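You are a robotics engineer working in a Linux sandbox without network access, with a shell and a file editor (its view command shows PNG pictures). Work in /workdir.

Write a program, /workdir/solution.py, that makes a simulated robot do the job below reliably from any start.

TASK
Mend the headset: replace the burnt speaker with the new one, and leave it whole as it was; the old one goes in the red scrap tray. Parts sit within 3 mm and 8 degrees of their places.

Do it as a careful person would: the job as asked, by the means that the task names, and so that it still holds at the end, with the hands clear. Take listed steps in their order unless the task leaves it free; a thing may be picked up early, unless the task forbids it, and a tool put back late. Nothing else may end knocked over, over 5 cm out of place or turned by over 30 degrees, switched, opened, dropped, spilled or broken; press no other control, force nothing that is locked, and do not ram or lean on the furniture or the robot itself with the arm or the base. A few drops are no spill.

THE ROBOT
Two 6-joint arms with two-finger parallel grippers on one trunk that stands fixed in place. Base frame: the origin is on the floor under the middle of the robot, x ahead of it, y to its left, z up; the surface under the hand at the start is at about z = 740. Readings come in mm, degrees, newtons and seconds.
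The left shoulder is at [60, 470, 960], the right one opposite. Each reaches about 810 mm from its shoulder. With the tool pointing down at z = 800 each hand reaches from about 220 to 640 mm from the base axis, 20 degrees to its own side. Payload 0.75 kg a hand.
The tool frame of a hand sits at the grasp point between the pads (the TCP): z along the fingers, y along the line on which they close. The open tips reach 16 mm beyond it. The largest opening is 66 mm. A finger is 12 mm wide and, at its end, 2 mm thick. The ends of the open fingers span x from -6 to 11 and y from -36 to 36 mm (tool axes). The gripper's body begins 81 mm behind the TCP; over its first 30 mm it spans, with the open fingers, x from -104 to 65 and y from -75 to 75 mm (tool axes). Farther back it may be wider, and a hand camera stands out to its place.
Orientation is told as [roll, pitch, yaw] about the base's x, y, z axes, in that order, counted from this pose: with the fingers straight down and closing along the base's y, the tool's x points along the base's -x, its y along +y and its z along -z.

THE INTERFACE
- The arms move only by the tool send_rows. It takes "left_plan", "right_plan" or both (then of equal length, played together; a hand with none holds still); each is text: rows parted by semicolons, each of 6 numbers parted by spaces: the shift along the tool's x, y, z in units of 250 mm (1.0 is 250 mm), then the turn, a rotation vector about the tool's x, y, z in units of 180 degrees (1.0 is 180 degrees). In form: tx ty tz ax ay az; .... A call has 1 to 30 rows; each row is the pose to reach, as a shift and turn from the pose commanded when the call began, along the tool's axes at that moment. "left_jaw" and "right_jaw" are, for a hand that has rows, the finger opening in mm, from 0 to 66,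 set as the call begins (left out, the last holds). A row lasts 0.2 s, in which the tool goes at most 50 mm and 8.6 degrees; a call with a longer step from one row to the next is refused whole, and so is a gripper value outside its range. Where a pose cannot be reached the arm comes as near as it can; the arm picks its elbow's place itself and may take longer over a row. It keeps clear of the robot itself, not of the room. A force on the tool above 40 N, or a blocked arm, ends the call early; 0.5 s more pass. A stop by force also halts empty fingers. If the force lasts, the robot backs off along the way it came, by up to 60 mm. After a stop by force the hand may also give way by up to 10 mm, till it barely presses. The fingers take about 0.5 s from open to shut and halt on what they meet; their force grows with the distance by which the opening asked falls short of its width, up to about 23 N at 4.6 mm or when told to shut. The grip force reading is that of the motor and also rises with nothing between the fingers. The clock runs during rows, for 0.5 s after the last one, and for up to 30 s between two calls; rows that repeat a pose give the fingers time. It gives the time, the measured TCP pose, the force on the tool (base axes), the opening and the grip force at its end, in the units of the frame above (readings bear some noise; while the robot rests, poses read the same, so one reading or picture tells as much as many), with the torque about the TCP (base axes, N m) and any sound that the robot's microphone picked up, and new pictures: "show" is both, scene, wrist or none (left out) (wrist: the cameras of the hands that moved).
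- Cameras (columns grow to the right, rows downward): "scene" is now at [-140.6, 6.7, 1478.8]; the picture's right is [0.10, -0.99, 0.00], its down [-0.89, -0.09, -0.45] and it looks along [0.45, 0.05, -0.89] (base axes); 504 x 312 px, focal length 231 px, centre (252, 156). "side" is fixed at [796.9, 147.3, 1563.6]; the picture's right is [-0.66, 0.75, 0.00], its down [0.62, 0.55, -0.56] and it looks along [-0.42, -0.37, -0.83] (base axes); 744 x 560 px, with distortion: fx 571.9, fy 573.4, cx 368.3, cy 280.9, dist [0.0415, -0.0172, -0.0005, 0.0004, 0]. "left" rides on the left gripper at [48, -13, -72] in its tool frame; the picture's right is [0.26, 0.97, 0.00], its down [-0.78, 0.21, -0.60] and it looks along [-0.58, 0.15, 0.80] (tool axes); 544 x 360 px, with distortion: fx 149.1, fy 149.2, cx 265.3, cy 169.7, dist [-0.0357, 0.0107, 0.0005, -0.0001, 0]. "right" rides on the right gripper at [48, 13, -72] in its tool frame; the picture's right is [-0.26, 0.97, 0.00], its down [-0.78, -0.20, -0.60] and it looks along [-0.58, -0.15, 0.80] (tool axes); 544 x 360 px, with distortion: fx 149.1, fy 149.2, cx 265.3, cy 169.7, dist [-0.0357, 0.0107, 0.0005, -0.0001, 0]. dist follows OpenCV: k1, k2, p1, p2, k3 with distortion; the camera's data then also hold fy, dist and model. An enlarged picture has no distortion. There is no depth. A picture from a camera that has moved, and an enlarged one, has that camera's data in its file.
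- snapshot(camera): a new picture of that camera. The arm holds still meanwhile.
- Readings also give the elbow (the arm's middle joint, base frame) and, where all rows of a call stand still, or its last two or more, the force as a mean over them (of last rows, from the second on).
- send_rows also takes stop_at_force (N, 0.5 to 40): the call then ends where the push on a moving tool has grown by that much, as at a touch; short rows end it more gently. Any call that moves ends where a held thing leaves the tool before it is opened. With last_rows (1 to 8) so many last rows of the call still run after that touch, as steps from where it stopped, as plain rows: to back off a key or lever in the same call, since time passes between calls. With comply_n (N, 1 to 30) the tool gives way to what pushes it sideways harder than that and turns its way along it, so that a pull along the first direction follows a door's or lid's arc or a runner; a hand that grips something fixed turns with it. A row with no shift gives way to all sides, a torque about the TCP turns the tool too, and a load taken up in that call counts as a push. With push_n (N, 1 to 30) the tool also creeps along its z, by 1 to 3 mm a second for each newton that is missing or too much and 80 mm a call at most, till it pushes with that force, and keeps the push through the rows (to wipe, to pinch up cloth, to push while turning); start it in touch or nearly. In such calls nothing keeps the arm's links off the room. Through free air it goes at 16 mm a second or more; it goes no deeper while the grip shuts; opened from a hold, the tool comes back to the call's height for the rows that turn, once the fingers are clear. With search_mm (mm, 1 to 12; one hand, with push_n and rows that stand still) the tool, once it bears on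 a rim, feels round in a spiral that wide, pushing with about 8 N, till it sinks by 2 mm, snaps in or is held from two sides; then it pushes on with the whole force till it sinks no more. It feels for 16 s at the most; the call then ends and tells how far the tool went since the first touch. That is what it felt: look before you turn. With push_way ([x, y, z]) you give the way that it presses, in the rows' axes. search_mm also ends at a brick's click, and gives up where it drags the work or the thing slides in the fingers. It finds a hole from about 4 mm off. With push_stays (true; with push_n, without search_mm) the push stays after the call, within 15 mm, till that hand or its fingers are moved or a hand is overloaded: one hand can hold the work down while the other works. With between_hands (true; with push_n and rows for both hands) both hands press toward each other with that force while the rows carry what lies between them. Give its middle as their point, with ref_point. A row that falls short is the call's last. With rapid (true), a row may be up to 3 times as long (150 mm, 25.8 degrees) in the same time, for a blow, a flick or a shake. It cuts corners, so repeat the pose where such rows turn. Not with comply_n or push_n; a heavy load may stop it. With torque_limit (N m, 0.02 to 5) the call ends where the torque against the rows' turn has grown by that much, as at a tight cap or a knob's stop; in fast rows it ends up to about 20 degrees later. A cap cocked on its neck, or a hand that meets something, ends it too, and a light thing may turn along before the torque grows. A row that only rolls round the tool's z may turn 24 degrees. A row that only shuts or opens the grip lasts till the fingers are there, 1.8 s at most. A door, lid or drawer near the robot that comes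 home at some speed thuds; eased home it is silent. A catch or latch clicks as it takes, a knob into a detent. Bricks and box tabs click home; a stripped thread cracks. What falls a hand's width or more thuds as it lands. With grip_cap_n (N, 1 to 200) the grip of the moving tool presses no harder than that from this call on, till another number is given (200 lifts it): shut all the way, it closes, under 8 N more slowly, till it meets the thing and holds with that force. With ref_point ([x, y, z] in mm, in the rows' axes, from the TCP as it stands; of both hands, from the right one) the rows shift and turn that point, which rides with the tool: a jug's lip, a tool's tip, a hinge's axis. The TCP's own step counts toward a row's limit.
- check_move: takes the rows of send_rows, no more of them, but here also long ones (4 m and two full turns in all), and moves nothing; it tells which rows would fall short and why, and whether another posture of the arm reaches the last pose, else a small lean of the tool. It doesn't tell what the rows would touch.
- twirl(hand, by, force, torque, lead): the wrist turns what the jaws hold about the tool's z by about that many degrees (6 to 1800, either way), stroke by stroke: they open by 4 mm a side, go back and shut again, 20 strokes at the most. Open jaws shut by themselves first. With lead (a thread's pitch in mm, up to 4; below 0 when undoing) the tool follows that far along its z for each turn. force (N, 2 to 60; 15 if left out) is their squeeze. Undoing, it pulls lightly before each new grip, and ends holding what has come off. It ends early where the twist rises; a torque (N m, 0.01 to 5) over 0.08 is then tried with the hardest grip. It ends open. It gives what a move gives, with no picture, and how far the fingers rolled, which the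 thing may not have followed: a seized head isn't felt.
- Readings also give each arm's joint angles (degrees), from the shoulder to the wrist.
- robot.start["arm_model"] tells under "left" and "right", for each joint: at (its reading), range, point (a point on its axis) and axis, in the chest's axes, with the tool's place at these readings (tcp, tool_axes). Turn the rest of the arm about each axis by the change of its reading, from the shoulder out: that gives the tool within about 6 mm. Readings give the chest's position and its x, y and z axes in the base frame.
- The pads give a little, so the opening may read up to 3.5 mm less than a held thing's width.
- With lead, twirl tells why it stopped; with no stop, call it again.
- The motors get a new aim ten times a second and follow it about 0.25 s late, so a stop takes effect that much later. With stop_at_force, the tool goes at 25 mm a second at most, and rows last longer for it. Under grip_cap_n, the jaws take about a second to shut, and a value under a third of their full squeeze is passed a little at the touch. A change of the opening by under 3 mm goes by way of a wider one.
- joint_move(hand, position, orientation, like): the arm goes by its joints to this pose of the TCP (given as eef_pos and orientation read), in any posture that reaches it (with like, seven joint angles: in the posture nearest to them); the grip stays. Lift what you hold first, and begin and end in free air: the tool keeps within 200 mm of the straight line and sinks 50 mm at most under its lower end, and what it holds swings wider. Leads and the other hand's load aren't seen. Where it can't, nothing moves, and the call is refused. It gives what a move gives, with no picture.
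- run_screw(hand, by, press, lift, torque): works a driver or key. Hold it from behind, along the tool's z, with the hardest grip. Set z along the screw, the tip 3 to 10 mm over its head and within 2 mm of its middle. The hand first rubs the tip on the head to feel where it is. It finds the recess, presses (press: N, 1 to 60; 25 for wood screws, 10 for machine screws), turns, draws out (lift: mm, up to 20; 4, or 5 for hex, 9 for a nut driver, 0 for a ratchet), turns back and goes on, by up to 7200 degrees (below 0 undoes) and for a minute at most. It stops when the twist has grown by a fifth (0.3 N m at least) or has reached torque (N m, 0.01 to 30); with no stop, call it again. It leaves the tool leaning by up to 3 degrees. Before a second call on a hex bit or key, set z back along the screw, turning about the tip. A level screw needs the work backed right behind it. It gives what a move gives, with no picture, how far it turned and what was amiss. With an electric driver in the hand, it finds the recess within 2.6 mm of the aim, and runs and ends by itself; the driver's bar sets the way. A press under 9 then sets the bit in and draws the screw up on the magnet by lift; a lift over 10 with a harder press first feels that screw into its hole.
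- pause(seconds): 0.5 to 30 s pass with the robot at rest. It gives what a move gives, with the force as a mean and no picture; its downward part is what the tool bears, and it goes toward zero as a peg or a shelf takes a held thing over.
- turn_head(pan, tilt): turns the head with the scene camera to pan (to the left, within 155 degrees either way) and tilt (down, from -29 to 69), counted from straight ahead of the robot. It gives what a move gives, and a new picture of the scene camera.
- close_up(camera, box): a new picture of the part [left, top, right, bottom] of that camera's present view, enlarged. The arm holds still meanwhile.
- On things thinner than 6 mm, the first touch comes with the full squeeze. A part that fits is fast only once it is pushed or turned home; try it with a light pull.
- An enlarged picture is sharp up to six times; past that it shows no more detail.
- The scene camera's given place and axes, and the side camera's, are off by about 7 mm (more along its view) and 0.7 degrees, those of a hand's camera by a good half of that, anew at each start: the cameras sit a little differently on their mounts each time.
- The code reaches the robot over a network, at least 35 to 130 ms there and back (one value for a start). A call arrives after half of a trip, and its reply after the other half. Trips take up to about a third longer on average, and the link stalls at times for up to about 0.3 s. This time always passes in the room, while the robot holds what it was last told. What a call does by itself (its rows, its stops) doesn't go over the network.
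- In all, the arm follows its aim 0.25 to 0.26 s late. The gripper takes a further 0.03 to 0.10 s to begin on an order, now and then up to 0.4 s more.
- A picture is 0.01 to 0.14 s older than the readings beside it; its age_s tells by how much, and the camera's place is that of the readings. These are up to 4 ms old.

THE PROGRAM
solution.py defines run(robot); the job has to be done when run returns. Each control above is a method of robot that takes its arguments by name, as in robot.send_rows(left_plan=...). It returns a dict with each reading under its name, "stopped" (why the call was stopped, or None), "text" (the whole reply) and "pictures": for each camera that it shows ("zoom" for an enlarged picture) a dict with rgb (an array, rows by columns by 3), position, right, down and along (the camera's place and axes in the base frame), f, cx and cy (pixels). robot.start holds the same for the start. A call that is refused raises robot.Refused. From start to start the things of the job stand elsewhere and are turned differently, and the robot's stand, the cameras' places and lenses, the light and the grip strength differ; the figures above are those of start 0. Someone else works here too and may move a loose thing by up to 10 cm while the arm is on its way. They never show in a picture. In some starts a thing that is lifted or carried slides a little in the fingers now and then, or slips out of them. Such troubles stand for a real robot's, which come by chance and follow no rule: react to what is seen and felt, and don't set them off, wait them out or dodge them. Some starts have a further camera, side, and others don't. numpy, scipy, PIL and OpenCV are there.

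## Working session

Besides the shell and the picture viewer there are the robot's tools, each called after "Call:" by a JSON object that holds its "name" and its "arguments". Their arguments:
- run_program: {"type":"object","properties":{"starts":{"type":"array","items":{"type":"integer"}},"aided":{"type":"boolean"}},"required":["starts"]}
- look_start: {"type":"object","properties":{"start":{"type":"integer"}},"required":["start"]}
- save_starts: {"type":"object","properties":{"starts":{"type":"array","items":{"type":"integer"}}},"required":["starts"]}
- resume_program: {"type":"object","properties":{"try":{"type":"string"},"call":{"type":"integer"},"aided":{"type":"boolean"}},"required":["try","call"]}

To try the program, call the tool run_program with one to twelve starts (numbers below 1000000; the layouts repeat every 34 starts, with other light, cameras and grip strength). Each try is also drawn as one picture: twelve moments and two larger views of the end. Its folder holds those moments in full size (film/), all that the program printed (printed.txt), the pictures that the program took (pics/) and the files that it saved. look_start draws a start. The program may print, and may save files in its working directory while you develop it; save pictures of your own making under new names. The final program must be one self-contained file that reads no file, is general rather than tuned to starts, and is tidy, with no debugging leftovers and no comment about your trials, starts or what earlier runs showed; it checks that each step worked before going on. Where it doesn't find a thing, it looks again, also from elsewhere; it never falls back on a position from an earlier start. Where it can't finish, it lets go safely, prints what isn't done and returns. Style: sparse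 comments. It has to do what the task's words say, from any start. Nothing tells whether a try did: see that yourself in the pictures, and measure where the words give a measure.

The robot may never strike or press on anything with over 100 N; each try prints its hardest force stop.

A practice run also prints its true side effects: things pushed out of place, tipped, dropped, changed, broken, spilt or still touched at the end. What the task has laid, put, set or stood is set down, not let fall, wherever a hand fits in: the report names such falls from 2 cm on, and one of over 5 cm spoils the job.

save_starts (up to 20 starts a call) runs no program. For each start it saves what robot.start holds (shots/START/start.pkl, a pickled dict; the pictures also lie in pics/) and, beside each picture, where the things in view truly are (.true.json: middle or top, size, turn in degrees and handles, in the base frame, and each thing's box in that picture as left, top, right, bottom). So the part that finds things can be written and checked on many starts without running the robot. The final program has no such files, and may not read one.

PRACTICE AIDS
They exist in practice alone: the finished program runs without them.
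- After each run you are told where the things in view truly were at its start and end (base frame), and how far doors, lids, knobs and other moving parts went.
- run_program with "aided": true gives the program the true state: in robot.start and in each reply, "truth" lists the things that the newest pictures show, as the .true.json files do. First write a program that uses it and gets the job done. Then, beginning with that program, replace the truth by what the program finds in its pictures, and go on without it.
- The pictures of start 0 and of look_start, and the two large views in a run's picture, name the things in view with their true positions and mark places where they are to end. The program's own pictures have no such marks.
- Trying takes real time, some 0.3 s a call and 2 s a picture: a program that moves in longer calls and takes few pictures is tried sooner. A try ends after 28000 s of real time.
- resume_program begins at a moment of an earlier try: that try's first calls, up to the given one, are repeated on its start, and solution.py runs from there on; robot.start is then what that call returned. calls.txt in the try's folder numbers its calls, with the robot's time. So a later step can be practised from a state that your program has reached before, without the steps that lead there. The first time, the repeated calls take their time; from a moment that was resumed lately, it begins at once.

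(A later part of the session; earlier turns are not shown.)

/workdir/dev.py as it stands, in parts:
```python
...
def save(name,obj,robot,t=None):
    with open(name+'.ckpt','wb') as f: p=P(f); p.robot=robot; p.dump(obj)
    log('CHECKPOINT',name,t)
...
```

```bash
cd /workdir && cp bak/solution_061.py solution.py; for d in runs/062*; do echo $d; cat $d/printed.txt; grep -E "CARRY|RELAY|raised|!!|SEATED|END|LOCATE|PRESS" $d/dev.txt | cut -c1-170; done
```

```text
runs/062_start2074
   5.7 LOCATE ['new speaker']
   5.7 === CARRY ear pad call 7
  40.3    !!  heard: pop
  54.4 === CARRY dust screen call 62
  67.5    !!  heard: pop
  80.7 === CARRY pin call 94
  80.7  RELAY -> False
 109.2    !!  heard: pop
 139.4 === CARRY pin call 163
 139.4  RELAY -> False
 178.3   raised Lost a part is not in the fingers, or not where it was thought to be
 183.1  RELAY -> False
 211.0   raised Lost a part is not in the fingers, or not where it was thought to be
 215.9  RELAY -> False
 239.6    !!  heard: pop
 273.1 === CARRY pin call 320
 301.0     !!  heard: pop
 328.1    !!  heard: snap
 331.8   SEATED True [-22.8 24.6 773.9] t[0.9 -0.3] y-1.0 cup [-0.2 1.2 771.2] t[0.9 -0.3] y-1.0 perch [2.0 1.4 13.5]
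 331.8  RELAY -> True
 331.8  RELAY -> False
 364.3   raised Lost a part is not in the fingers, or not where it was thought to be
 369.5  RELAY -> False
 395.2    !!  heard: pop
 420.6 === CARRY pin call 497
 457.8     !!  heard: pop
 474.8    !!  heard: snap
 478.7   SEATED True [-21.5 26.6 774.3] t[0.6 -0.3] y-1.9 cup [0.8 2.9 771.7] t[0.6 -0.3] y-1.9 perch [2.7 3.0 14.2]
 478.7  RELAY -> True
 478.7  RELAY -> False
 512.1   raised Lost a part is not in the fingers, or not where it was thought to be
 517.3  RELAY -> False
 545.5    !!  heard: pop
 577.1 === CARRY plate call 678
 613.5 === CARRY gasket call 719
 643.3 === CARRY burnt speaker call 753
 673.7 === CARRY new speaker call 790
 710.6  SEATED True [0.2 0.1 773.2] t[0.0 -0.1] y-2.0 cup [0.2 0.1 772.2] t[0.0 -0.1] y-2.0 perch [2.2 1.6 14.1]
 710.6 === CARRY gasket call 835
 746.6  SEATED True [0.4 -0.2 778.9] t[-0.3 -0.2] y-1.7 cup [0.4 -0.3 771.9] t[-0.3 -0.2] y-1.7 perch [2.3 1.3 13.9]
 746.6 === CARRY plate call 881
 823.0  SEATED False [0.3 -0.4 778.0] t[0.0 -0.5] y0.1 cup [0.5 0.3 772.4] t[-0.3 -0.2] y-1.7 perch [2.3 1.3 13.9]
 823.0  === CARRY plate call 983
 858.1   SEATED True [0.3 0.1 778.9] t[-0.4 -0.2] y-1.6 cup [0.4 0.0 771.9] t[-0.4 -0.2] y-1.6 perch [2.3 1.7 14.2]
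 858.1 === CARRY plate call 1023
 897.5  SEATED True [0.7 0.5 777.6] t[-0.2 -0.3] y-1.3 cup [0.7 0.4 771.6] t[-0.2 -0.3] y-1.3 perch [2.3 1.7 14.2]
 897.5 === CARRY pin call 1071
 950.4     !!  heard: snap
 955.1   SEATED False [-23.6 26.4 775.5] t[-2.7 -5.1] y-1.0 cup [0.5 1.3 770.5] t[-0.1 -1.3] y-1.0 perch [2.9 1.6 13.3]
 955.1  RELAY -> True
 955.1  RELAY -> False
1020.3   !!  heard: pop
1049.0   !!  heard: snap
1052.8  SEATED True [24.3 -23.6 774.3] t[0.2 -0.9] y-1.8 cup [2.1 0.2 771.6] t[0.2 -0.9] y-1.8 perch [2.8 2.3 13.6]
1052.8 === CARRY pin call 1254
1101.2    !!  heard: snap
1105.8   SEATED False [-22.7 27.0 775.5] t[-3.9 -3.5] y-1.7 cup [0.6 1.7 770.9] t[0.2 -1.3] y-1.8 perch [2.7 2.0 13.5]
1105.8  RELAY -> True
1105.8  RELAY -> False
1148.3   !!  heard: pop
1165.7    !!  heard: snap
1170.7  SEATED True [-23.2 -21.3 774.0] t[0.6 -1.0] y-2.2 cup [0.7 0.9 772.2] t[0.6 -1.0] y-2.2 perch [3.3 2.7 14.4]
1170.7 === CARRY pin call 1397
1170.7  RELAY -> False
1208.2   !!  heard: snap
1212.5  SEATED True [-21.3 26.2 773.3] t[0.2 -1.4] y-2.3 cup [0.9 2.3 771.2] t[0.2 -1.4] y-2.3 perch [3.2 2.5 14.0]
1212.5 === CARRY pin call 1447
1212.5  RELAY -> False
1267.8  PRESS ['pin']
1276.3   !!  heard: snap
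1280.8  SEATED True [27.2 22.1 773.0] t[0.3 -1.1] y-2.1 cup [3.4 -0.0 769.9] t[0.3 -1.1] y-2.1 perch [3.2 2.5 14.0]
1280.8 === CARRY dust screen call 1529
1305.5   !!  heard: snap
1309.3  SEATED True [1.2 0.8 782.0] t[-0.5 -0.8] y-1.8 cup [1.3 0.8 772.0] t[-0.5 -0.8] y-1.8 perch [3.0 2.4 13.7]
1309.3 === CARRY ear pad call 1564
1343.7  PRESS ['ear pad']
1353.8    !!  heard: snap
1359.0  PRESS ['ear pad']
1378.8  SEATED True [1.1 0.9 784.5] t[-0.5 -0.8] y-1.8 cup [1.3 0.8 771.5] t[-0.5 -0.8] y-1.8 perch [3.0 2.4 13.7]
END real 2551 s, calls 1648
runs/062_start2119
   4.8 LOCATE ['new speaker']
   4.8 === CARRY ear pad call 6
  33.5    !!  heard: pop
  49.3 === CARRY dust screen call 54
  65.9    !!  heard: pop
  80.6 === CARRY pin call 92
  80.6  RELAY -> False
 126.9   raised Lost a part is not in the fingers, or not where it was thought to be
 132.5  RELAY -> False
 159.0   raised Lost a part is not in the fingers, or not where it was thought to be
 164.0  RELAY -> False
 191.0    !!  heard: pop
 212.4 === CARRY pin call 235
 212.4  RELAY -> False
 239.6    !!  heard: pop
 263.2 === CARRY pin call 296
 295.3     !!  heard: pop
 312.7    !!  heard: snap
 317.0   SEATED True [-23.1 24.2 773.3] t[0.6 -0.7] y-0.9 cup [-0.4 0.8 770.8] t[0.6 -0.7] y-0.9 perch [1.9 1.1 13.0]
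 317.0  RELAY -> True
 317.0  RELAY -> False
 355.0    !!  heard: pop
 360.9    !! stopped (left hand): the held thing left the tool; the commanded pose is now the measured one 
 361.7    raised Lost a part is not in the fingers, or not where it was thought to be
 361.7   raised Lost a part is not in the fingers, or not where it was thought to be
 365.1  LOCATE ['pin']
 426.7     raised Trouble the left arm cannot reach [141.  67. 811.]
 426.7    raised Trouble the left arm cannot reach [141.  67. 811.]
 426.7   raised Trouble the left arm cannot reach [141.  67. 811.]
 435.3  LOCATE ['pin']
 493.1    raised Trouble no hand gets at the pin
 493.1   raised Trouble no hand gets at the pin
 502.0  LOCATE ['pin']
 557.7     raised Trouble the left arm cannot reach [143.  66. 809.]
 557.7    raised Trouble the left arm cannot reach [143.  66. 809.]
 557.7   raised Trouble the left arm cannot reach [143.  66. 809.]
 566.3  LOCATE ['pin']
 633.5    raised Lost a part is not in the fingers, or not where it was thought to be
 633.5   raised Lost a part is not in the fingers, or not where it was thought to be
 646.8  LOCATE ['pin']
 706.6     raised Trouble the left arm cannot reach [141.  67. 811.]
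 706.6    raised Trouble the left arm cannot reach [141.  67. 811.]
 706.6   raised Trouble the left arm cannot reach [141.  67. 811.]
 715.8  LOCATE ['pin']
 716.9  RELAY -> False
 780.6 === CARRY pin call 592
 816.4    raised Lost a part is not in the fingers, or not where it was thought to be
 816.4   raised Lost a part is not in the fingers, or not where it was thought to be
 822.0  RELAY -> False
 853.7   raised Lost a part is not in the fingers, or not where it was thought to be
 858.7  RELAY -> False
 879.4    !!  heard: pop
 907.5 === CARRY plate call 732
 938.9 === CARRY gasket call 768
 972.4 === CARRY burnt speaker call 805
1008.8 === CARRY new speaker call 847
1052.3  SEATED True [0.8 0.2 773.2] t[0.1 0.0] y-2.0 cup [0.8 0.2 772.2] t[0.1 0.0] y-2.0 perch [2.5 2.0 14.6]
1052.3 === CARRY gasket call 900
1092.3  SEATED True [0.4 0.8 779.2] t[-0.0 0.5] y-1.8 cup [0.3 0.8 772.2] t[-0.0 0.5] y-1.8 perch [2.4 1.9 14.5]
1092.3 === CARRY plate call 951
1133.3  SEATED True [0.8 1.2 777.5] t[0.7 -0.1] y-2.0 cup [0.8 1.3 771.5] t[0.7 -0.1] y-2.0 perch [2.4 1.9 14.5]
1133.3 === CARRY pin call 1000
1133.3  RELAY -> False
1175.4   !!  heard: snap
1179.5  SEATED True [23.1 -22.8 773.2] t[0.4 -0.4] y-2.5 cup [1.1 1.2 770.7] t[0.4 -0.4] y-2.5 perch [2.4 1.9 14.5]
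1179.5 === CARRY pin call 1056
1224.8    !!  heard: snap
1229.1   SEATED True [-22.4 25.9 772.6] t[0.5 -0.4] y-1.5 cup [0.0 2.3 770.1] t[0.5 -0.4] y-1.5 perch [2.4 2.0 13.3]
1229.1  RELAY -> True
1229.1  RELAY -> False
1277.3    !!  heard: pop
1292.9   !!  heard: snap
1297.2  SEATED True [-23.3 -20.7 774.3] t[0.9 -0.3] y-1.9 cup [0.5 1.5 772.2] t[0.9 -0.3] y-1.9 perch [3.3 3.2 14.3]
1297.2 === CARRY pin call 1200
1297.2  RELAY -> False
1338.1    !!  heard: snap
1342.0  SEATED True [-21.5 25.8 773.9] t[0.5 -0.6] y-1.9 cup [0.8 2.0 771.4] t[0.5 -0.6] y-1.9 perch [3.0 2.7 14.2]
1342.0 === CARRY pin call 1254
1342.0  RELAY -> False
1386.8   !!  heard: snap
1391.1  SEATED True [25.2 24.7 773.8] t[0.3 -0.5] y-2.0 cup [1.4 2.6 771.0] t[0.3 -0.5] y-2.0 perch [2.8 2.7 14.1]
1391.1 === CARRY dust screen call 1317
1426.0   !!  heard: snap
1429.9  SEATED True [0.7 -0.1 781.7] t[-0.3 -0.1] y-2.9 cup [0.8 -0.1 771.7] t[-0.3 -0.1] y-2.9 perch [2.7 1.7 13.8]
1429.9 === CARRY ear pad call 1363
1462.4   !!  heard: snap
1467.2  PRESS ['ear pad']
1488.7  SEATED True [1.2 1.3 784.1] t[-0.3 -0.1] y-2.9 cup [1.3 1.2 771.1] t[-0.3 -0.1] y-2.9 perch [2.7 1.7 13.8]
END real 2553 s, calls 1434
```

```bash
cd /workdir; cmp solution.py bak/solution_061.py && echo same061; sed -n '/^ 879.4/,/=== CARRY plate/p' runs/062_start2119/dev.txt | grep -E "measure|held|INSERT|hole" | tail -5 | cut -c1-150; sed -n '/^1179.5 === CARRY/,$p' runs/062_start2119/dev.txt | grep -E "SEATED" | cut -c1-100; ls runs/062_start2119
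```

```text
same061
 892.9    held [3.1 0.2 1.0] up 31 [132.7 95.2 777.1] t[0.8 0.0] y8.4
 895.0    held [3.1 0.2 1.1] up 30 [136.6 96.6 790.2] t[-0.3 -1.5] y8.3
 896.9    held [3.1 0.2 1.0] up 31 [132.7 96.5 776.6] t[0.2 -0.7] y8.3
 907.5  hole filled True
 907.5  measure True [133.4 95.6 765.2] t[-0.0 -0.9] y-0.1
1229.1   SEATED True [-22.4 25.9 772.6] t[0.5 -0.4] y-1.5 cup [0.0 2.3 770.1] t[0.5 -0.4] y-1.5 perc
1297.2  SEATED True [-23.3 -20.7 774.3] t[0.9 -0.3] y-1.9 cup [0.5 1.5 772.2] t[0.9 -0.3] y-1.9 perc
1342.0  SEATED True [-21.5 25.8 773.9] t[0.5 -0.6] y-1.9 cup [0.8 2.0 771.4] t[0.5 -0.6] y-1.9 perch
1391.1  SEATED True [25.2 24.7 773.8] t[0.3 -0.5] y-2.0 cup [1.4 2.6 771.0] t[0.3 -0.5] y-2.0 perch 
1429.9  SEATED True [0.7 -0.1 781.7] t[-0.3 -0.1] y-2.9 cup [0.8 -0.1 771.7] t[-0.3 -0.1] y-2.9 perc
1488.7  SEATED True [1.2 1.3 784.1] t[-0.3 -0.1] y-2.9 cup [1.3 1.2 771.1] t[-0.3 -0.1] y-2.9 perch 
calls.txt
dev.txt
film
film.png
moves.pkl
pics
printed.txt
solution.py
views.pkl
```

```bash
cd /workdir && cat src/*.py > solution.py && cp solution.py bak/solution_063.py && python -c "import solution" && awk 'length>120' solution.py | wc -l; diff bak/solution_061.py solution.py | wc -l
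```

```text
2
36
```

Call:
{"name": "run_program", "arguments": {"starts": [2075,2076,2077,2078,2079,2080,2081,2082,2083,2084]}}

```text
start 2075: the program ran to its end; ended at 981 s after 1073 calls; force stops 0; side effects: none; picture: runs/063_start2075/film.png
truly, at the start (base frame, mm): new speaker middle [307.0, -356.0, 753.0], turned -93.0 degrees; red dust screen middle [373.0, -30.0, 777.0], turned -90.0 degrees; black ear pad middle [373.0, -30.0, 780.0], turned -90.0 degrees; scrap top [437.0, -288.0, 755.0], turned -90.0 degrees; blue project board middle [402.0, -48.0, 765.0], turned -90.0 degrees; black headset middle [432.0, -99.0, 772.0], turned -90.0 degrees; red scrap tray middle [437.0, -288.0, 760.0], turned -90.0 degrees; green t-shirt middle [569.0, -522.0, 773.0]; yellow basket middle [582.0, -516.0, 770.0], turned -90.0 degrees; headset leaflet middle [698.0, -123.0, 873.0], turned -87.0 degrees
truly, at the end (base frame, mm): new speaker middle [374.0, -29.0, 770.0], turned 19.0 degrees; blue speaker plate middle [374.0, -28.0, 775.0], turned -91.0 degrees; white pin middle [397.0, -53.0, 772.0], turned -84.0 degrees; white pin middle [398.0, -6.0, 772.0], turned -90.0 degrees; white pin middle [351.0, -5.0, 771.0], turned -84.0 degrees; red dust screen middle [374.0, -29.0, 779.0], turned -91.0 degrees; black ear pad middle [374.0, -29.0, 782.0], turned -88.0 degrees; burnt speaker middle [436.0, -292.0, 762.0], turned -90.0 degrees; scrap top [437.0, -288.0, 755.0], turned -90.0 degrees; red scrap tray middle [437.0, -288.0, 760.0], turned -90.0 degrees; blue t-shirt middle [569.0, 414.0, 773.0]; green t-shirt middle [569.0, -522.0, 773.0]; cream basket middle [582.0, 420.0, 770.0], turned -90.0 degrees; yellow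 basket middle [582.0, -516.0, 770.0], turned -90.0 degrees; black headset middle [432.0, -99.0, 774.0], turned -91.0 degrees; blue project board middle [402.0, -48.0, 765.0], turned -90.0 degrees

start 2076: the program ran to its end; ended at 927 s after 1124 calls; force stops 0; side effects: none; picture: runs/063_start2076/film.png
truly, at the start (base frame, mm): new speaker middle [324.0, -85.0, 758.0], turned -99.0 degrees; red dust screen middle [423.0, 20.0, 777.0], turned -90.0 degrees; black ear pad middle [423.0, 20.0, 780.0], turned -90.0 degrees; scrap top [312.0, -232.0, 755.0], turned -158.0 degrees; blue project board middle [452.0, 2.0, 765.0], turned -90.0 degrees; red scrap tray middle [312.0, -232.0, 760.0], turned -158.0 degrees; black headset middle [482.0, -49.0, 772.0], turned -90.0 degrees
truly, at the end (base frame, mm): new speaker middle [424.0, 21.0, 770.0], turned -103.0 degrees; blue speaker plate middle [424.0, 21.0, 775.0], turned -91.0 degrees; white pin middle [447.0, -3.0, 771.0], turned -81.0 degrees; white pin middle [448.0, 44.0, 771.0], turned -78.0 degrees; red dust screen middle [424.0, 21.0, 779.0], turned -90.0 degrees; black ear pad middle [424.0, 21.0, 782.0], turned -91.0 degrees; burnt speaker middle [311.0, -230.0, 762.0], turned -62.0 degrees; scrap top [312.0, -232.0, 755.0], turned -158.0 degrees; red scrap tray middle [312.0, -232.0, 760.0], turned -158.0 degrees; green t-shirt middle [619.0, -472.0, 773.0]; blue t-shirt middle [619.0, 464.0, 773.0]; yellow basket middle [632.0, -466.0, 770.0], turned -90.0 degrees; cream basket middle [632.0, 470.0, 770.0], turned -90.0 degrees; black headset middle [482.0, -49.0, 774.0], turned -91.0 degrees

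start 2077: the program ran to its end; ended at 892 s after 1036 calls; force stops 0; side effects: none; picture: runs/063_start2077/film.png
truly, at the start (base frame, mm): new speaker middle [321.0, -276.0, 758.0], turned 31.0 degrees; red dust screen middle [373.0, 20.0, 777.0], turned -90.0 degrees; black ear pad middle [373.0, 20.0, 780.0], turned -90.0 degrees; scrap top [437.0, -238.0, 755.0], turned -90.0 degrees; red scrap tray middle [437.0, -238.0, 760.0], turned -90.0 degrees; blue project board middle [402.0, 2.0, 765.0], turned -90.0 degrees; black headset middle [432.0, -49.0, 772.0], turned -90.0 degrees; green t-shirt middle [569.0, -472.0, 773.0]; yellow basket middle [582.0, -466.0, 770.0], turned -90.0 degrees; headset leaflet middle [697.0, -75.0, 873.0], turned -87.0 degrees
truly, at the end (base frame, mm): new speaker middle [374.0, 21.0, 770.0], turned 22.0 degrees; blue speaker plate middle [374.0, 21.0, 775.0], turned -91.0 degrees; white pin middle [397.0, -3.0, 772.0], turned -82.0 degrees; white pin middle [398.0, 44.0, 772.0], turned -94.0 degrees; white pin middle [350.0, -2.0, 771.0], turned -74.0 degrees; red dust screen middle [374.0, 21.0, 779.0], turned -90.0 degrees; black ear pad middle [374.0, 21.0, 782.0], turned -93.0 degrees; burnt speaker middle [435.0, -239.0, 762.0], turned -92.0 degrees; scrap top [437.0, -238.0, 755.0], turned -90.0 degrees; red scrap tray middle [437.0, -238.0, 760.0], turned -90.0 degrees; blue t-shirt middle [569.0, 464.0, 773.0]; green t-shirt middle [569.0, -472.0, 773.0]; cream basket middle [582.0, 470.0, 770.0], turned -90.0 degrees; yellow basket middle [582.0, -466.0, 770.0], turned -90.0 degrees; black headset middle [432.0, -49.0, 774.0], turned -91.0 degrees

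start 2078: the program ran to its end; ended at 963 s after 1067 calls; force stops 0; side effects: none; picture: runs/063_start2078/film.png
truly, at the start (base frame, mm): new speaker middle [328.0, -184.0, 758.0], turned -30.0 degrees; red dust screen middle [423.0, 20.0, 777.0], turned -90.0 degrees; black ear pad middle [423.0, 20.0, 780.0], turned -90.0 degrees; scrap top [487.0, -238.0, 755.0], turned -90.0 degrees; black headset middle [482.0, -49.0, 772.0], turned -90.0 degrees; red scrap tray middle [487.0, -238.0, 760.0], turned -90.0 degrees; blue project board middle [452.0, 2.0, 765.0], turned -90.0 degrees; green t-shirt middle [619.0, -472.0, 773.0]
truly, at the end (base frame, mm): new speaker middle [424.0, 21.0, 770.0], turned -68.0 degrees; blue speaker plate middle [424.0, 21.0, 775.0], turned -91.0 degrees; white pin middle [447.0, -3.0, 771.0], turned -81.0 degrees; white pin middle [448.0, 44.0, 771.0], turned -85.0 degrees; white pin middle [401.0, 45.0, 771.0], turned -108.0 degrees; red dust screen middle [424.0, 21.0, 779.0], turned -92.0 degrees; black ear pad middle [424.0, 21.0, 782.0], turned -93.0 degrees; burnt speaker middle [486.0, -238.0, 762.0], turned -92.0 degrees; scrap top [487.0, -238.0, 755.0], turned -90.0 degrees; red scrap tray middle [487.0, -238.0, 760.0], turned -90.0 degrees; blue t-shirt middle [619.0, 464.0, 773.0]; green t-shirt middle [619.0, -472.0, 773.0]; cream basket middle [632.0, 470.0, 770.0], turned -90.0 degrees; yellow basket middle [632.0, -466.0, 770.0], turned -90.0 degrees; black headset middle [482.0, -49.0, 774.0], turned -91.0 degrees

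start 2079: the program ran to its end; ended at 844 s after 974 calls; force stops 0; side effects: none; picture: runs/063_start2079/film.png
truly, at the start (base frame, mm): new speaker middle [393.0, -309.0, 749.0], turned 56.0 degrees; red dust screen middle [423.0, 20.0, 777.0], turned -90.0 degrees; black ear pad middle [423.0, 20.0, 780.0], turned -90.0 degrees; scrap top [487.0, -238.0, 755.0], turned -90.0 degrees; blue project board middle [452.0, 2.0, 765.0], turned -90.0 degrees; black headset middle [482.0, -49.0, 772.0], turned -90.0 degrees; red scrap tray middle [487.0, -238.0, 760.0], turned -90.0 degrees; headset leaflet middle [734.0, -15.0, 873.0], turned -92.0 degrees; green t-shirt middle [620.0, -472.0, 773.0]
truly, at the end (base frame, mm): new speaker middle [424.0, 22.0, 770.0], turned 36.0 degrees; blue speaker plate middle [424.0, 21.0, 775.0], turned -91.0 degrees; white pin middle [447.0, -2.0, 771.0], turned -83.0 degrees; white pin middle [448.0, 44.0, 772.0], turned -89.0 degrees; red dust screen middle [424.0, 21.0, 779.0], turned -87.0 degrees; black ear pad middle [424.0, 21.0, 782.0], turned -93.0 degrees; burnt speaker middle [486.0, -238.0, 762.0], turned -89.0 degrees; scrap top [487.0, -238.0, 755.0], turned -90.0 degrees; red scrap tray middle [487.0, -238.0, 760.0], turned -90.0 degrees; green t-shirt middle [620.0, -472.0, 773.0]; blue t-shirt middle [619.0, 464.0, 773.0]; yellow basket middle [632.0, -466.0, 770.0], turned -90.0 degrees; cream basket middle [632.0, 470.0, 770.0], turned -90.0 degrees; black headset middle [482.0, -49.0, 774.0], turned -91.0 degrees

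start 2080: the program ran to its end; ended at 11 s after 7 calls; force stops 0; side effects: none; picture: runs/063_start2080/film.png
truly, at the start (base frame, mm): new speaker middle [354.0, -243.0, 758.0], turned -61.0 degrees; blue speaker plate middle [423.0, 20.0, 773.0], turned -90.0 degrees; red dust screen middle [423.0, 20.0, 777.0], turned -90.0 degrees; black ear pad middle [423.0, 20.0, 780.0], turned -90.0 degrees; scrap top [487.0, -238.0, 755.0], turned -90.0 degrees; red scrap tray middle [487.0, -238.0, 760.0], turned -90.0 degrees; black headset middle [482.0, -49.0, 772.0], turned -90.0 degrees; blue project board middle [452.0, 2.0, 765.0], turned -90.0 degrees
truly, at the end (base frame, mm): new speaker middle [354.0, -243.0, 758.0], turned -61.0 degrees; blue speaker plate middle [423.0, 20.0, 773.0], turned -90.0 degrees; red dust screen middle [423.0, 20.0, 777.0], turned -90.0 degrees; black ear pad middle [423.0, 20.0, 780.0], turned -90.0 degrees; scrap top [487.0, -238.0, 755.0], turned -90.0 degrees; red scrap tray middle [487.0, -238.0, 760.0], turned -90.0 degrees; green t-shirt middle [620.0, -472.0, 773.0]; blue t-shirt middle [619.0, 464.0, 773.0]; yellow basket middle [632.0, -466.0, 770.0], turned -90.0 degrees; cream basket middle [632.0, 470.0, 770.0], turned -90.0 degrees; black headset middle [482.0, -49.0, 772.0], turned -90.0 degrees
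Stopped: the board with the headset is nowhere to be seen. Not done: find the headset, the tray and the new speaker; take off the ear pad; take off the dust screen; pull the pins; take off the plate; take off the gasket; put the burnt speaker in the tray; fit the new speaker; fit the gasket; fit the plate; fit the pin; fit the pin; fit the pin; fit the pin; fit the dust screen; fit the ear pad.

start 2081: the program ran to its end; ended at 819 s after 935 calls; force stops 0; side effects: none; picture: runs/063_start2081/film.png
truly, at the start (base frame, mm): new speaker middle [373.0, -309.0, 749.0], turned 12.0 degrees; red dust screen middle [423.0, 20.0, 777.0], turned -90.0 degrees; black ear pad middle [423.0, 20.0, 780.0], turned -90.0 degrees; scrap top [487.0, -238.0, 755.0], turned -90.0 degrees; red scrap tray middle [487.0, -238.0, 760.0], turned -90.0 degrees; black headset middle [482.0, -49.0, 772.0], turned -90.0 degrees; blue project board middle [452.0, 2.0, 765.0], turned -90.0 degrees; green t-shirt middle [619.0, -472.0, 773.0]; yellow basket middle [632.0, -466.0, 770.0], turned -90.0 degrees
truly, at the end (base frame, mm): new speaker middle [424.0, 21.0, 770.0], turned -12.0 degrees; blue speaker plate middle [424.0, 21.0, 775.0], turned -91.0 degrees; white pin middle [447.0, -3.0, 772.0], turned -80.0 degrees; white pin middle [448.0, 44.0, 772.0], turned -91.0 degrees; red dust screen middle [424.0, 21.0, 779.0], turned -91.0 degrees; black ear pad middle [424.0, 21.0, 782.0], turned -94.0 degrees; burnt speaker middle [486.0, -238.0, 762.0], turned -92.0 degrees; scrap top [487.0, -238.0, 755.0], turned -90.0 degrees; red scrap tray middle [487.0, -238.0, 760.0], turned -90.0 degrees; green t-shirt middle [619.0, -472.0, 773.0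]; blue t-shirt middle [619.0, 464.0, 773.0]; yellow basket middle [632.0, -466.0, 770.0], turned -90.0 degrees; cream basket middle [632.0, 470.0, 770.0], turned -90.0 degrees; black headset middle [482.0, -49.0, 774.0], turned -91.0 degrees

start 2082: the program ran to its end; ended at 948 s after 1125 calls; force stops 0; side effects: none; picture: runs/063_start2082/film.png
truly, at the start (base frame, mm): new speaker middle [289.0, -124.0, 758.0], turned 32.0 degrees; red dust screen middle [373.0, -30.0, 777.0], turned -90.0 degrees; black ear pad middle [373.0, -30.0, 780.0], turned -90.0 degrees; scrap top [437.0, -288.0, 755.0], turned -90.0 degrees; blue project board middle [402.0, -48.0, 765.0], turned -90.0 degrees; black headset middle [432.0, -99.0, 772.0], turned -90.0 degrees; red scrap tray middle [437.0, -288.0, 760.0], turned -90.0 degrees; headset leaflet middle [683.0, 35.0, 873.0], turned -94.0 degrees
truly, at the end (base frame, mm): new speaker middle [374.0, -29.0, 770.0], turned 32.0 degrees; blue speaker plate middle [374.0, -28.0, 775.0], turned -91.0 degrees; white pin middle [397.0, -52.0, 772.0], turned -81.0 degrees; white pin middle [398.0, -6.0, 771.0], turned -89.0 degrees; white pin middle [351.0, -5.0, 772.0], turned -82.0 degrees; red dust screen middle [374.0, -28.0, 779.0], turned -91.0 degrees; black ear pad middle [374.0, -29.0, 782.0], turned -88.0 degrees; burnt speaker middle [438.0, -291.0, 762.0], turned -90.0 degrees; scrap top [437.0, -288.0, 755.0], turned -90.0 degrees; red scrap tray middle [437.0, -288.0, 760.0], turned -90.0 degrees; blue t-shirt middle [569.0, 414.0, 773.0]; green t-shirt middle [569.0, -522.0, 773.0]; cream basket middle [582.0, 420.0, 770.0], turned -90.0 degrees; yellow basket middle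 [582.0, -516.0, 770.0], turned -90.0 degrees; black headset middle [432.0, -99.0, 774.0], turned -91.0 degrees; blue project board middle [402.0, -48.0, 765.0], turned -90.0 degrees

start 2083: the program ran to its end; ended at 896 s after 1011 calls; force stops 0; side effects: none; picture: runs/063_start2083/film.png
truly, at the start (base frame, mm): new speaker middle [335.0, 68.0, 758.0], turned -20.0 degrees; red dust screen middle [423.0, 20.0, 777.0], turned -90.0 degrees; black ear pad middle [423.0, 20.0, 780.0], turned -90.0 degrees; scrap top [487.0, -238.0, 755.0], turned -90.0 degrees; black headset middle [482.0, -49.0, 772.0], turned -90.0 degrees; blue project board middle [452.0, 2.0, 765.0], turned -90.0 degrees; red scrap tray middle [487.0, -238.0, 760.0], turned -90.0 degrees; headset leaflet middle [736.0, 83.0, 873.0], turned -86.0 degrees; blue t-shirt middle [619.0, 464.0, 773.0]; cream basket middle [632.0, 470.0, 770.0], turned -90.0 degrees
truly, at the end (base frame, mm): new speaker middle [424.0, 22.0, 770.0], turned -22.0 degrees; blue speaker plate middle [424.0, 21.0, 775.0], turned -91.0 degrees; white pin middle [447.0, -3.0, 771.0], turned -80.0 degrees; white pin middle [448.0, 44.0, 772.0], turned -88.0 degrees; red dust screen middle [424.0, 21.0, 779.0], turned -91.0 degrees; black ear pad middle [424.0, 21.0, 782.0], turned -96.0 degrees; burnt speaker middle [486.0, -239.0, 762.0], turned -92.0 degrees; scrap top [487.0, -238.0, 755.0], turned -90.0 degrees; red scrap tray middle [487.0, -238.0, 760.0], turned -90.0 degrees; blue t-shirt middle [619.0, 464.0, 773.0]; green t-shirt middle [619.0, -472.0, 773.0]; cream basket middle [632.0, 470.0, 770.0], turned -90.0 degrees; yellow basket middle [632.0, -466.0, 770.0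], turned -90.0 degrees; black headset middle [482.0, -49.0, 774.0], turned -91.0 degrees

start 2084: the program ran to its end; ended at 866 s after 1064 calls; force stops 0; side effects: none; picture: runs/063_start2084/film.png
truly, at the start (base frame, mm): new speaker middle [348.0, -230.0, 758.0], turned 142.0 degrees; red dust screen middle [423.0, 20.0, 777.0], turned -90.0 degrees; black ear pad middle [423.0, 20.0, 780.0], turned -90.0 degrees; scrap top [444.0, -281.0, 755.0], turned 17.0 degrees; red scrap tray middle [444.0, -281.0, 760.0], turned 17.0 degrees; black headset middle [482.0, -49.0, 772.0], turned -90.0 degrees; blue project board middle [452.0, 2.0, 765.0], turned -90.0 degrees; green t-shirt middle [619.0, -472.0, 773.0]; yellow basket middle [632.0, -466.0, 770.0], turned -90.0 degrees
truly, at the end (base frame, mm): new speaker middle [424.0, 22.0, 770.0], turned 101.0 degrees; blue speaker plate middle [424.0, 21.0, 775.0], turned -91.0 degrees; white pin middle [447.0, -2.0, 772.0], turned -82.0 degrees; white pin middle [448.0, 44.0, 772.0], turned -89.0 degrees; red dust screen middle [424.0, 21.0, 779.0], turned -92.0 degrees; black ear pad middle [424.0, 21.0, 782.0], turned -94.0 degrees; burnt speaker middle [443.0, -278.0, 762.0], turned -91.0 degrees; scrap top [444.0, -281.0, 755.0], turned 17.0 degrees; red scrap tray middle [444.0, -281.0, 760.0], turned 17.0 degrees; green t-shirt middle [619.0, -472.0, 773.0]; blue t-shirt middle [619.0, 464.0, 773.0]; yellow basket middle [632.0, -466.0, 770.0], turned -90.0 degrees; cream basket middle [632.0, 470.0, 770.0], turned -90.0 degrees; black headset middle [482.0, -49.0, 774.0], turned -91.0 degrees
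```

```bash
cd /workdir; for d in runs/063*; do echo "$d: $(cat $d/printed.txt) | slips: $(grep -c 'left the tool' $d/calls.txt)"; done; cmp solution.py bak/solution_063.py && echo same063
```

```text
runs/063_start2075:  | slips: 0
runs/063_start2076:  | slips: 0
runs/063_start2077:  | slips: 0
runs/063_start2078:  | slips: 0
runs/063_start2079:  | slips: 0
runs/063_start2080: Stopped: the board with the headset is nowhere to be seen. Not done: find the headset, the tray and the new speaker; take off the ear pad; take off the dust screen; pull the pins; take off the plate; take off the gasket; put the burnt speaker in the tray; fit the new speaker; fit the gasket; fit the plate; fit the pin; fit the pin; fit the pin; fit the pin; fit the dust screen; fit the ear pad. | slips: 0
runs/063_start2081:  | slips: 0
runs/063_start2082:  | slips: 0
runs/063_start2083:  | slips: 0
runs/063_start2084:  | slips: 0
same063
```

```bash
cd /workdir && sed -n '/^def find_board/,$p' src/b_board.py && python - <<'E'
import glob
from PIL import Image
fs=sorted(glob.glob('runs/063_start2080/pics/*scene*.png')); print(fs)
ims=[Image.open(f).convert('RGB') for f in fs][-6:]
w,h=ims[0].size; o=Image.new('RGB',(3*w,2*h))
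for k,i in enumerate(ims): o.paste(i,(k%3*w,k//3*h))
o.save('pics/s2080.png')
E
grep -n -A22 "^class View" src/a_base.py; grep -n -A12 "def tint\|def hued\|^BLUE\|^RED" src/*.py | head -50; awk 'length>120{print FILENAME": "FNR": "length}' src/*.py
```

```text
def find_board(view):
    """The board's frame in the robot's, and the head's view in the board's frame; or None."""
    rgb, seen, P = overhead(view, (450, 0), (450, 700), BOARD_Z, .5)
    blue = cv2.morphologyEx((is_board(rgb) & seen).astype(np.uint8), cv2.MORPH_OPEN, np.ones((3, 3)))
    for bridge in (1, 9, 17, 29):
        joined = cv2.morphologyEx(blue, cv2.MORPH_CLOSE, np.ones((bridge, bridge)))
        _, labels, stats, _ = cv2.connectedComponentsWithStats(joined)
        if len(stats) < 2:
            return None
        inside = labels == 1 + stats[1:, cv2.CC_STAT_AREA].argmax()
        middle, size, yaw = cv2.minAreaRect(P[inside][:, :2].astype(np.float32))
        if abs(np.sort(size) - BOARD_SIZE).max() > 60:
            continue
        fits = []
        for turn in (0, 180):
            R0 = rot([0, 0, yaw + turn + 90 * (size[0] > size[1])])
            p0 = vec(*middle, BOARD_Z) - R0 @ BOARD_MIDDLE

            def place(x):
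                R = rot([0, 0, x[2]]) @ R0
                return view.at(R.T @ (view.p + x[3:6] - p0 - vec(x[0], x[1], 0)), R.T @ rot(x[6:]) @ view.R)
            doubt = vec(15, 15, 2, 5, 5, 5, .5, .5, .5)
            x, _, agree = search_board(place, HEADSET, np.zeros(9), np.diag(doubt ** 2))
            fits.append((agree, p0 + vec(x[0], x[1], 0), rot([0, 0, x[2]]) @ R0, place(x)))
        agree, origin, axes, placed = max(fits, key=lambda fit: fit[0])
        if agree > 120:
            return Pose(origin, axes), placed
    return None
['runs/063_start2080/pics/000_scene.png', 'runs/063_start2080/pics/003_scene.png', 'runs/063_start2080/pics/004_scene.png', 'runs/063_start2080/pics/005_scene.png', 'runs/063_start2080/pics/006_scene.png', 'runs/063_start2080/pics/007_scene.png']
118:class View:
119-    """A picture with its camera; p and R place the camera in whatever frame is in use."""
120-
121-    def __init__(self, pic, gain=None):
122-        rgb = np.asarray(pic['rgb'])[..., :3].astype(np.float32)
123-        if gain is None:
124-            board = rgb[is_board(rgb)]
125-            gain = BOARD_RGB / np.median(board, 0) if len(board) > 2000 else np.ones(3)
126-        self.gain, self.rgb = gain, rgb * np.float32(gain)
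127-        self.size = vec(self.rgb.shape[1], self.rgb.shape[0])
128-        self.f = vec(pic['f'], pic.get('fy', pic['f']))
129-        self.c = vec(pic['cx'], pic['cy'])
130-        self.dist = np.array(pic.get('dist', np.zeros(5)), float)
131-        self.p = np.array(pic['position'], float)
132-        self.R = orthonormal(np.transpose([pic['right'], pic['down'], pic['along']]))
133-        self.free = np.ones(self.rgb.shape[:2], np.float32)
134-        self.blurred = {}
135-
136-    def tones(self, blur):
137-        if blur not in self.blurred:
138-            self.blurred[blur] = np.log((cv2.GaussianBlur(self.rgb, (0, 0), blur) if blur else self.rgb) + 20)
139-        return self.blurred[blur]
140-
src/e_plan.py: 18: 121
src/f_job.py: 652: 121
```

View /workdir/pics/s2080.png

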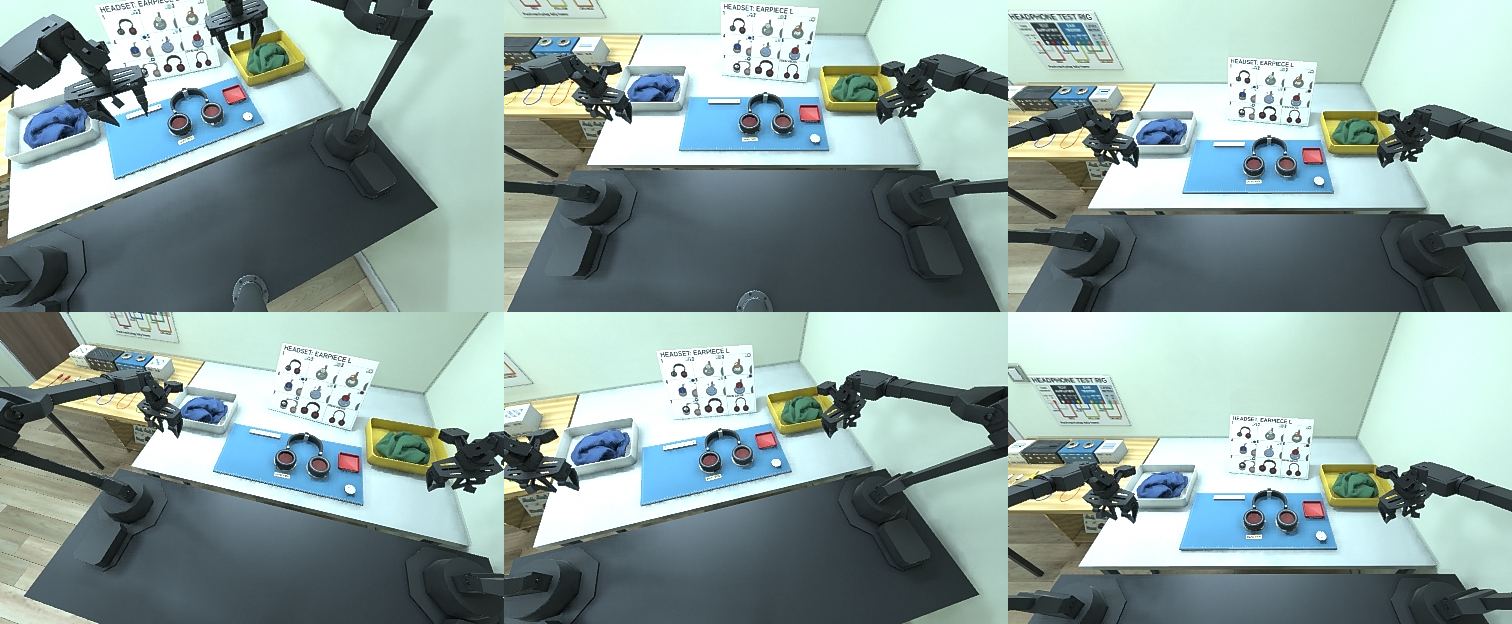

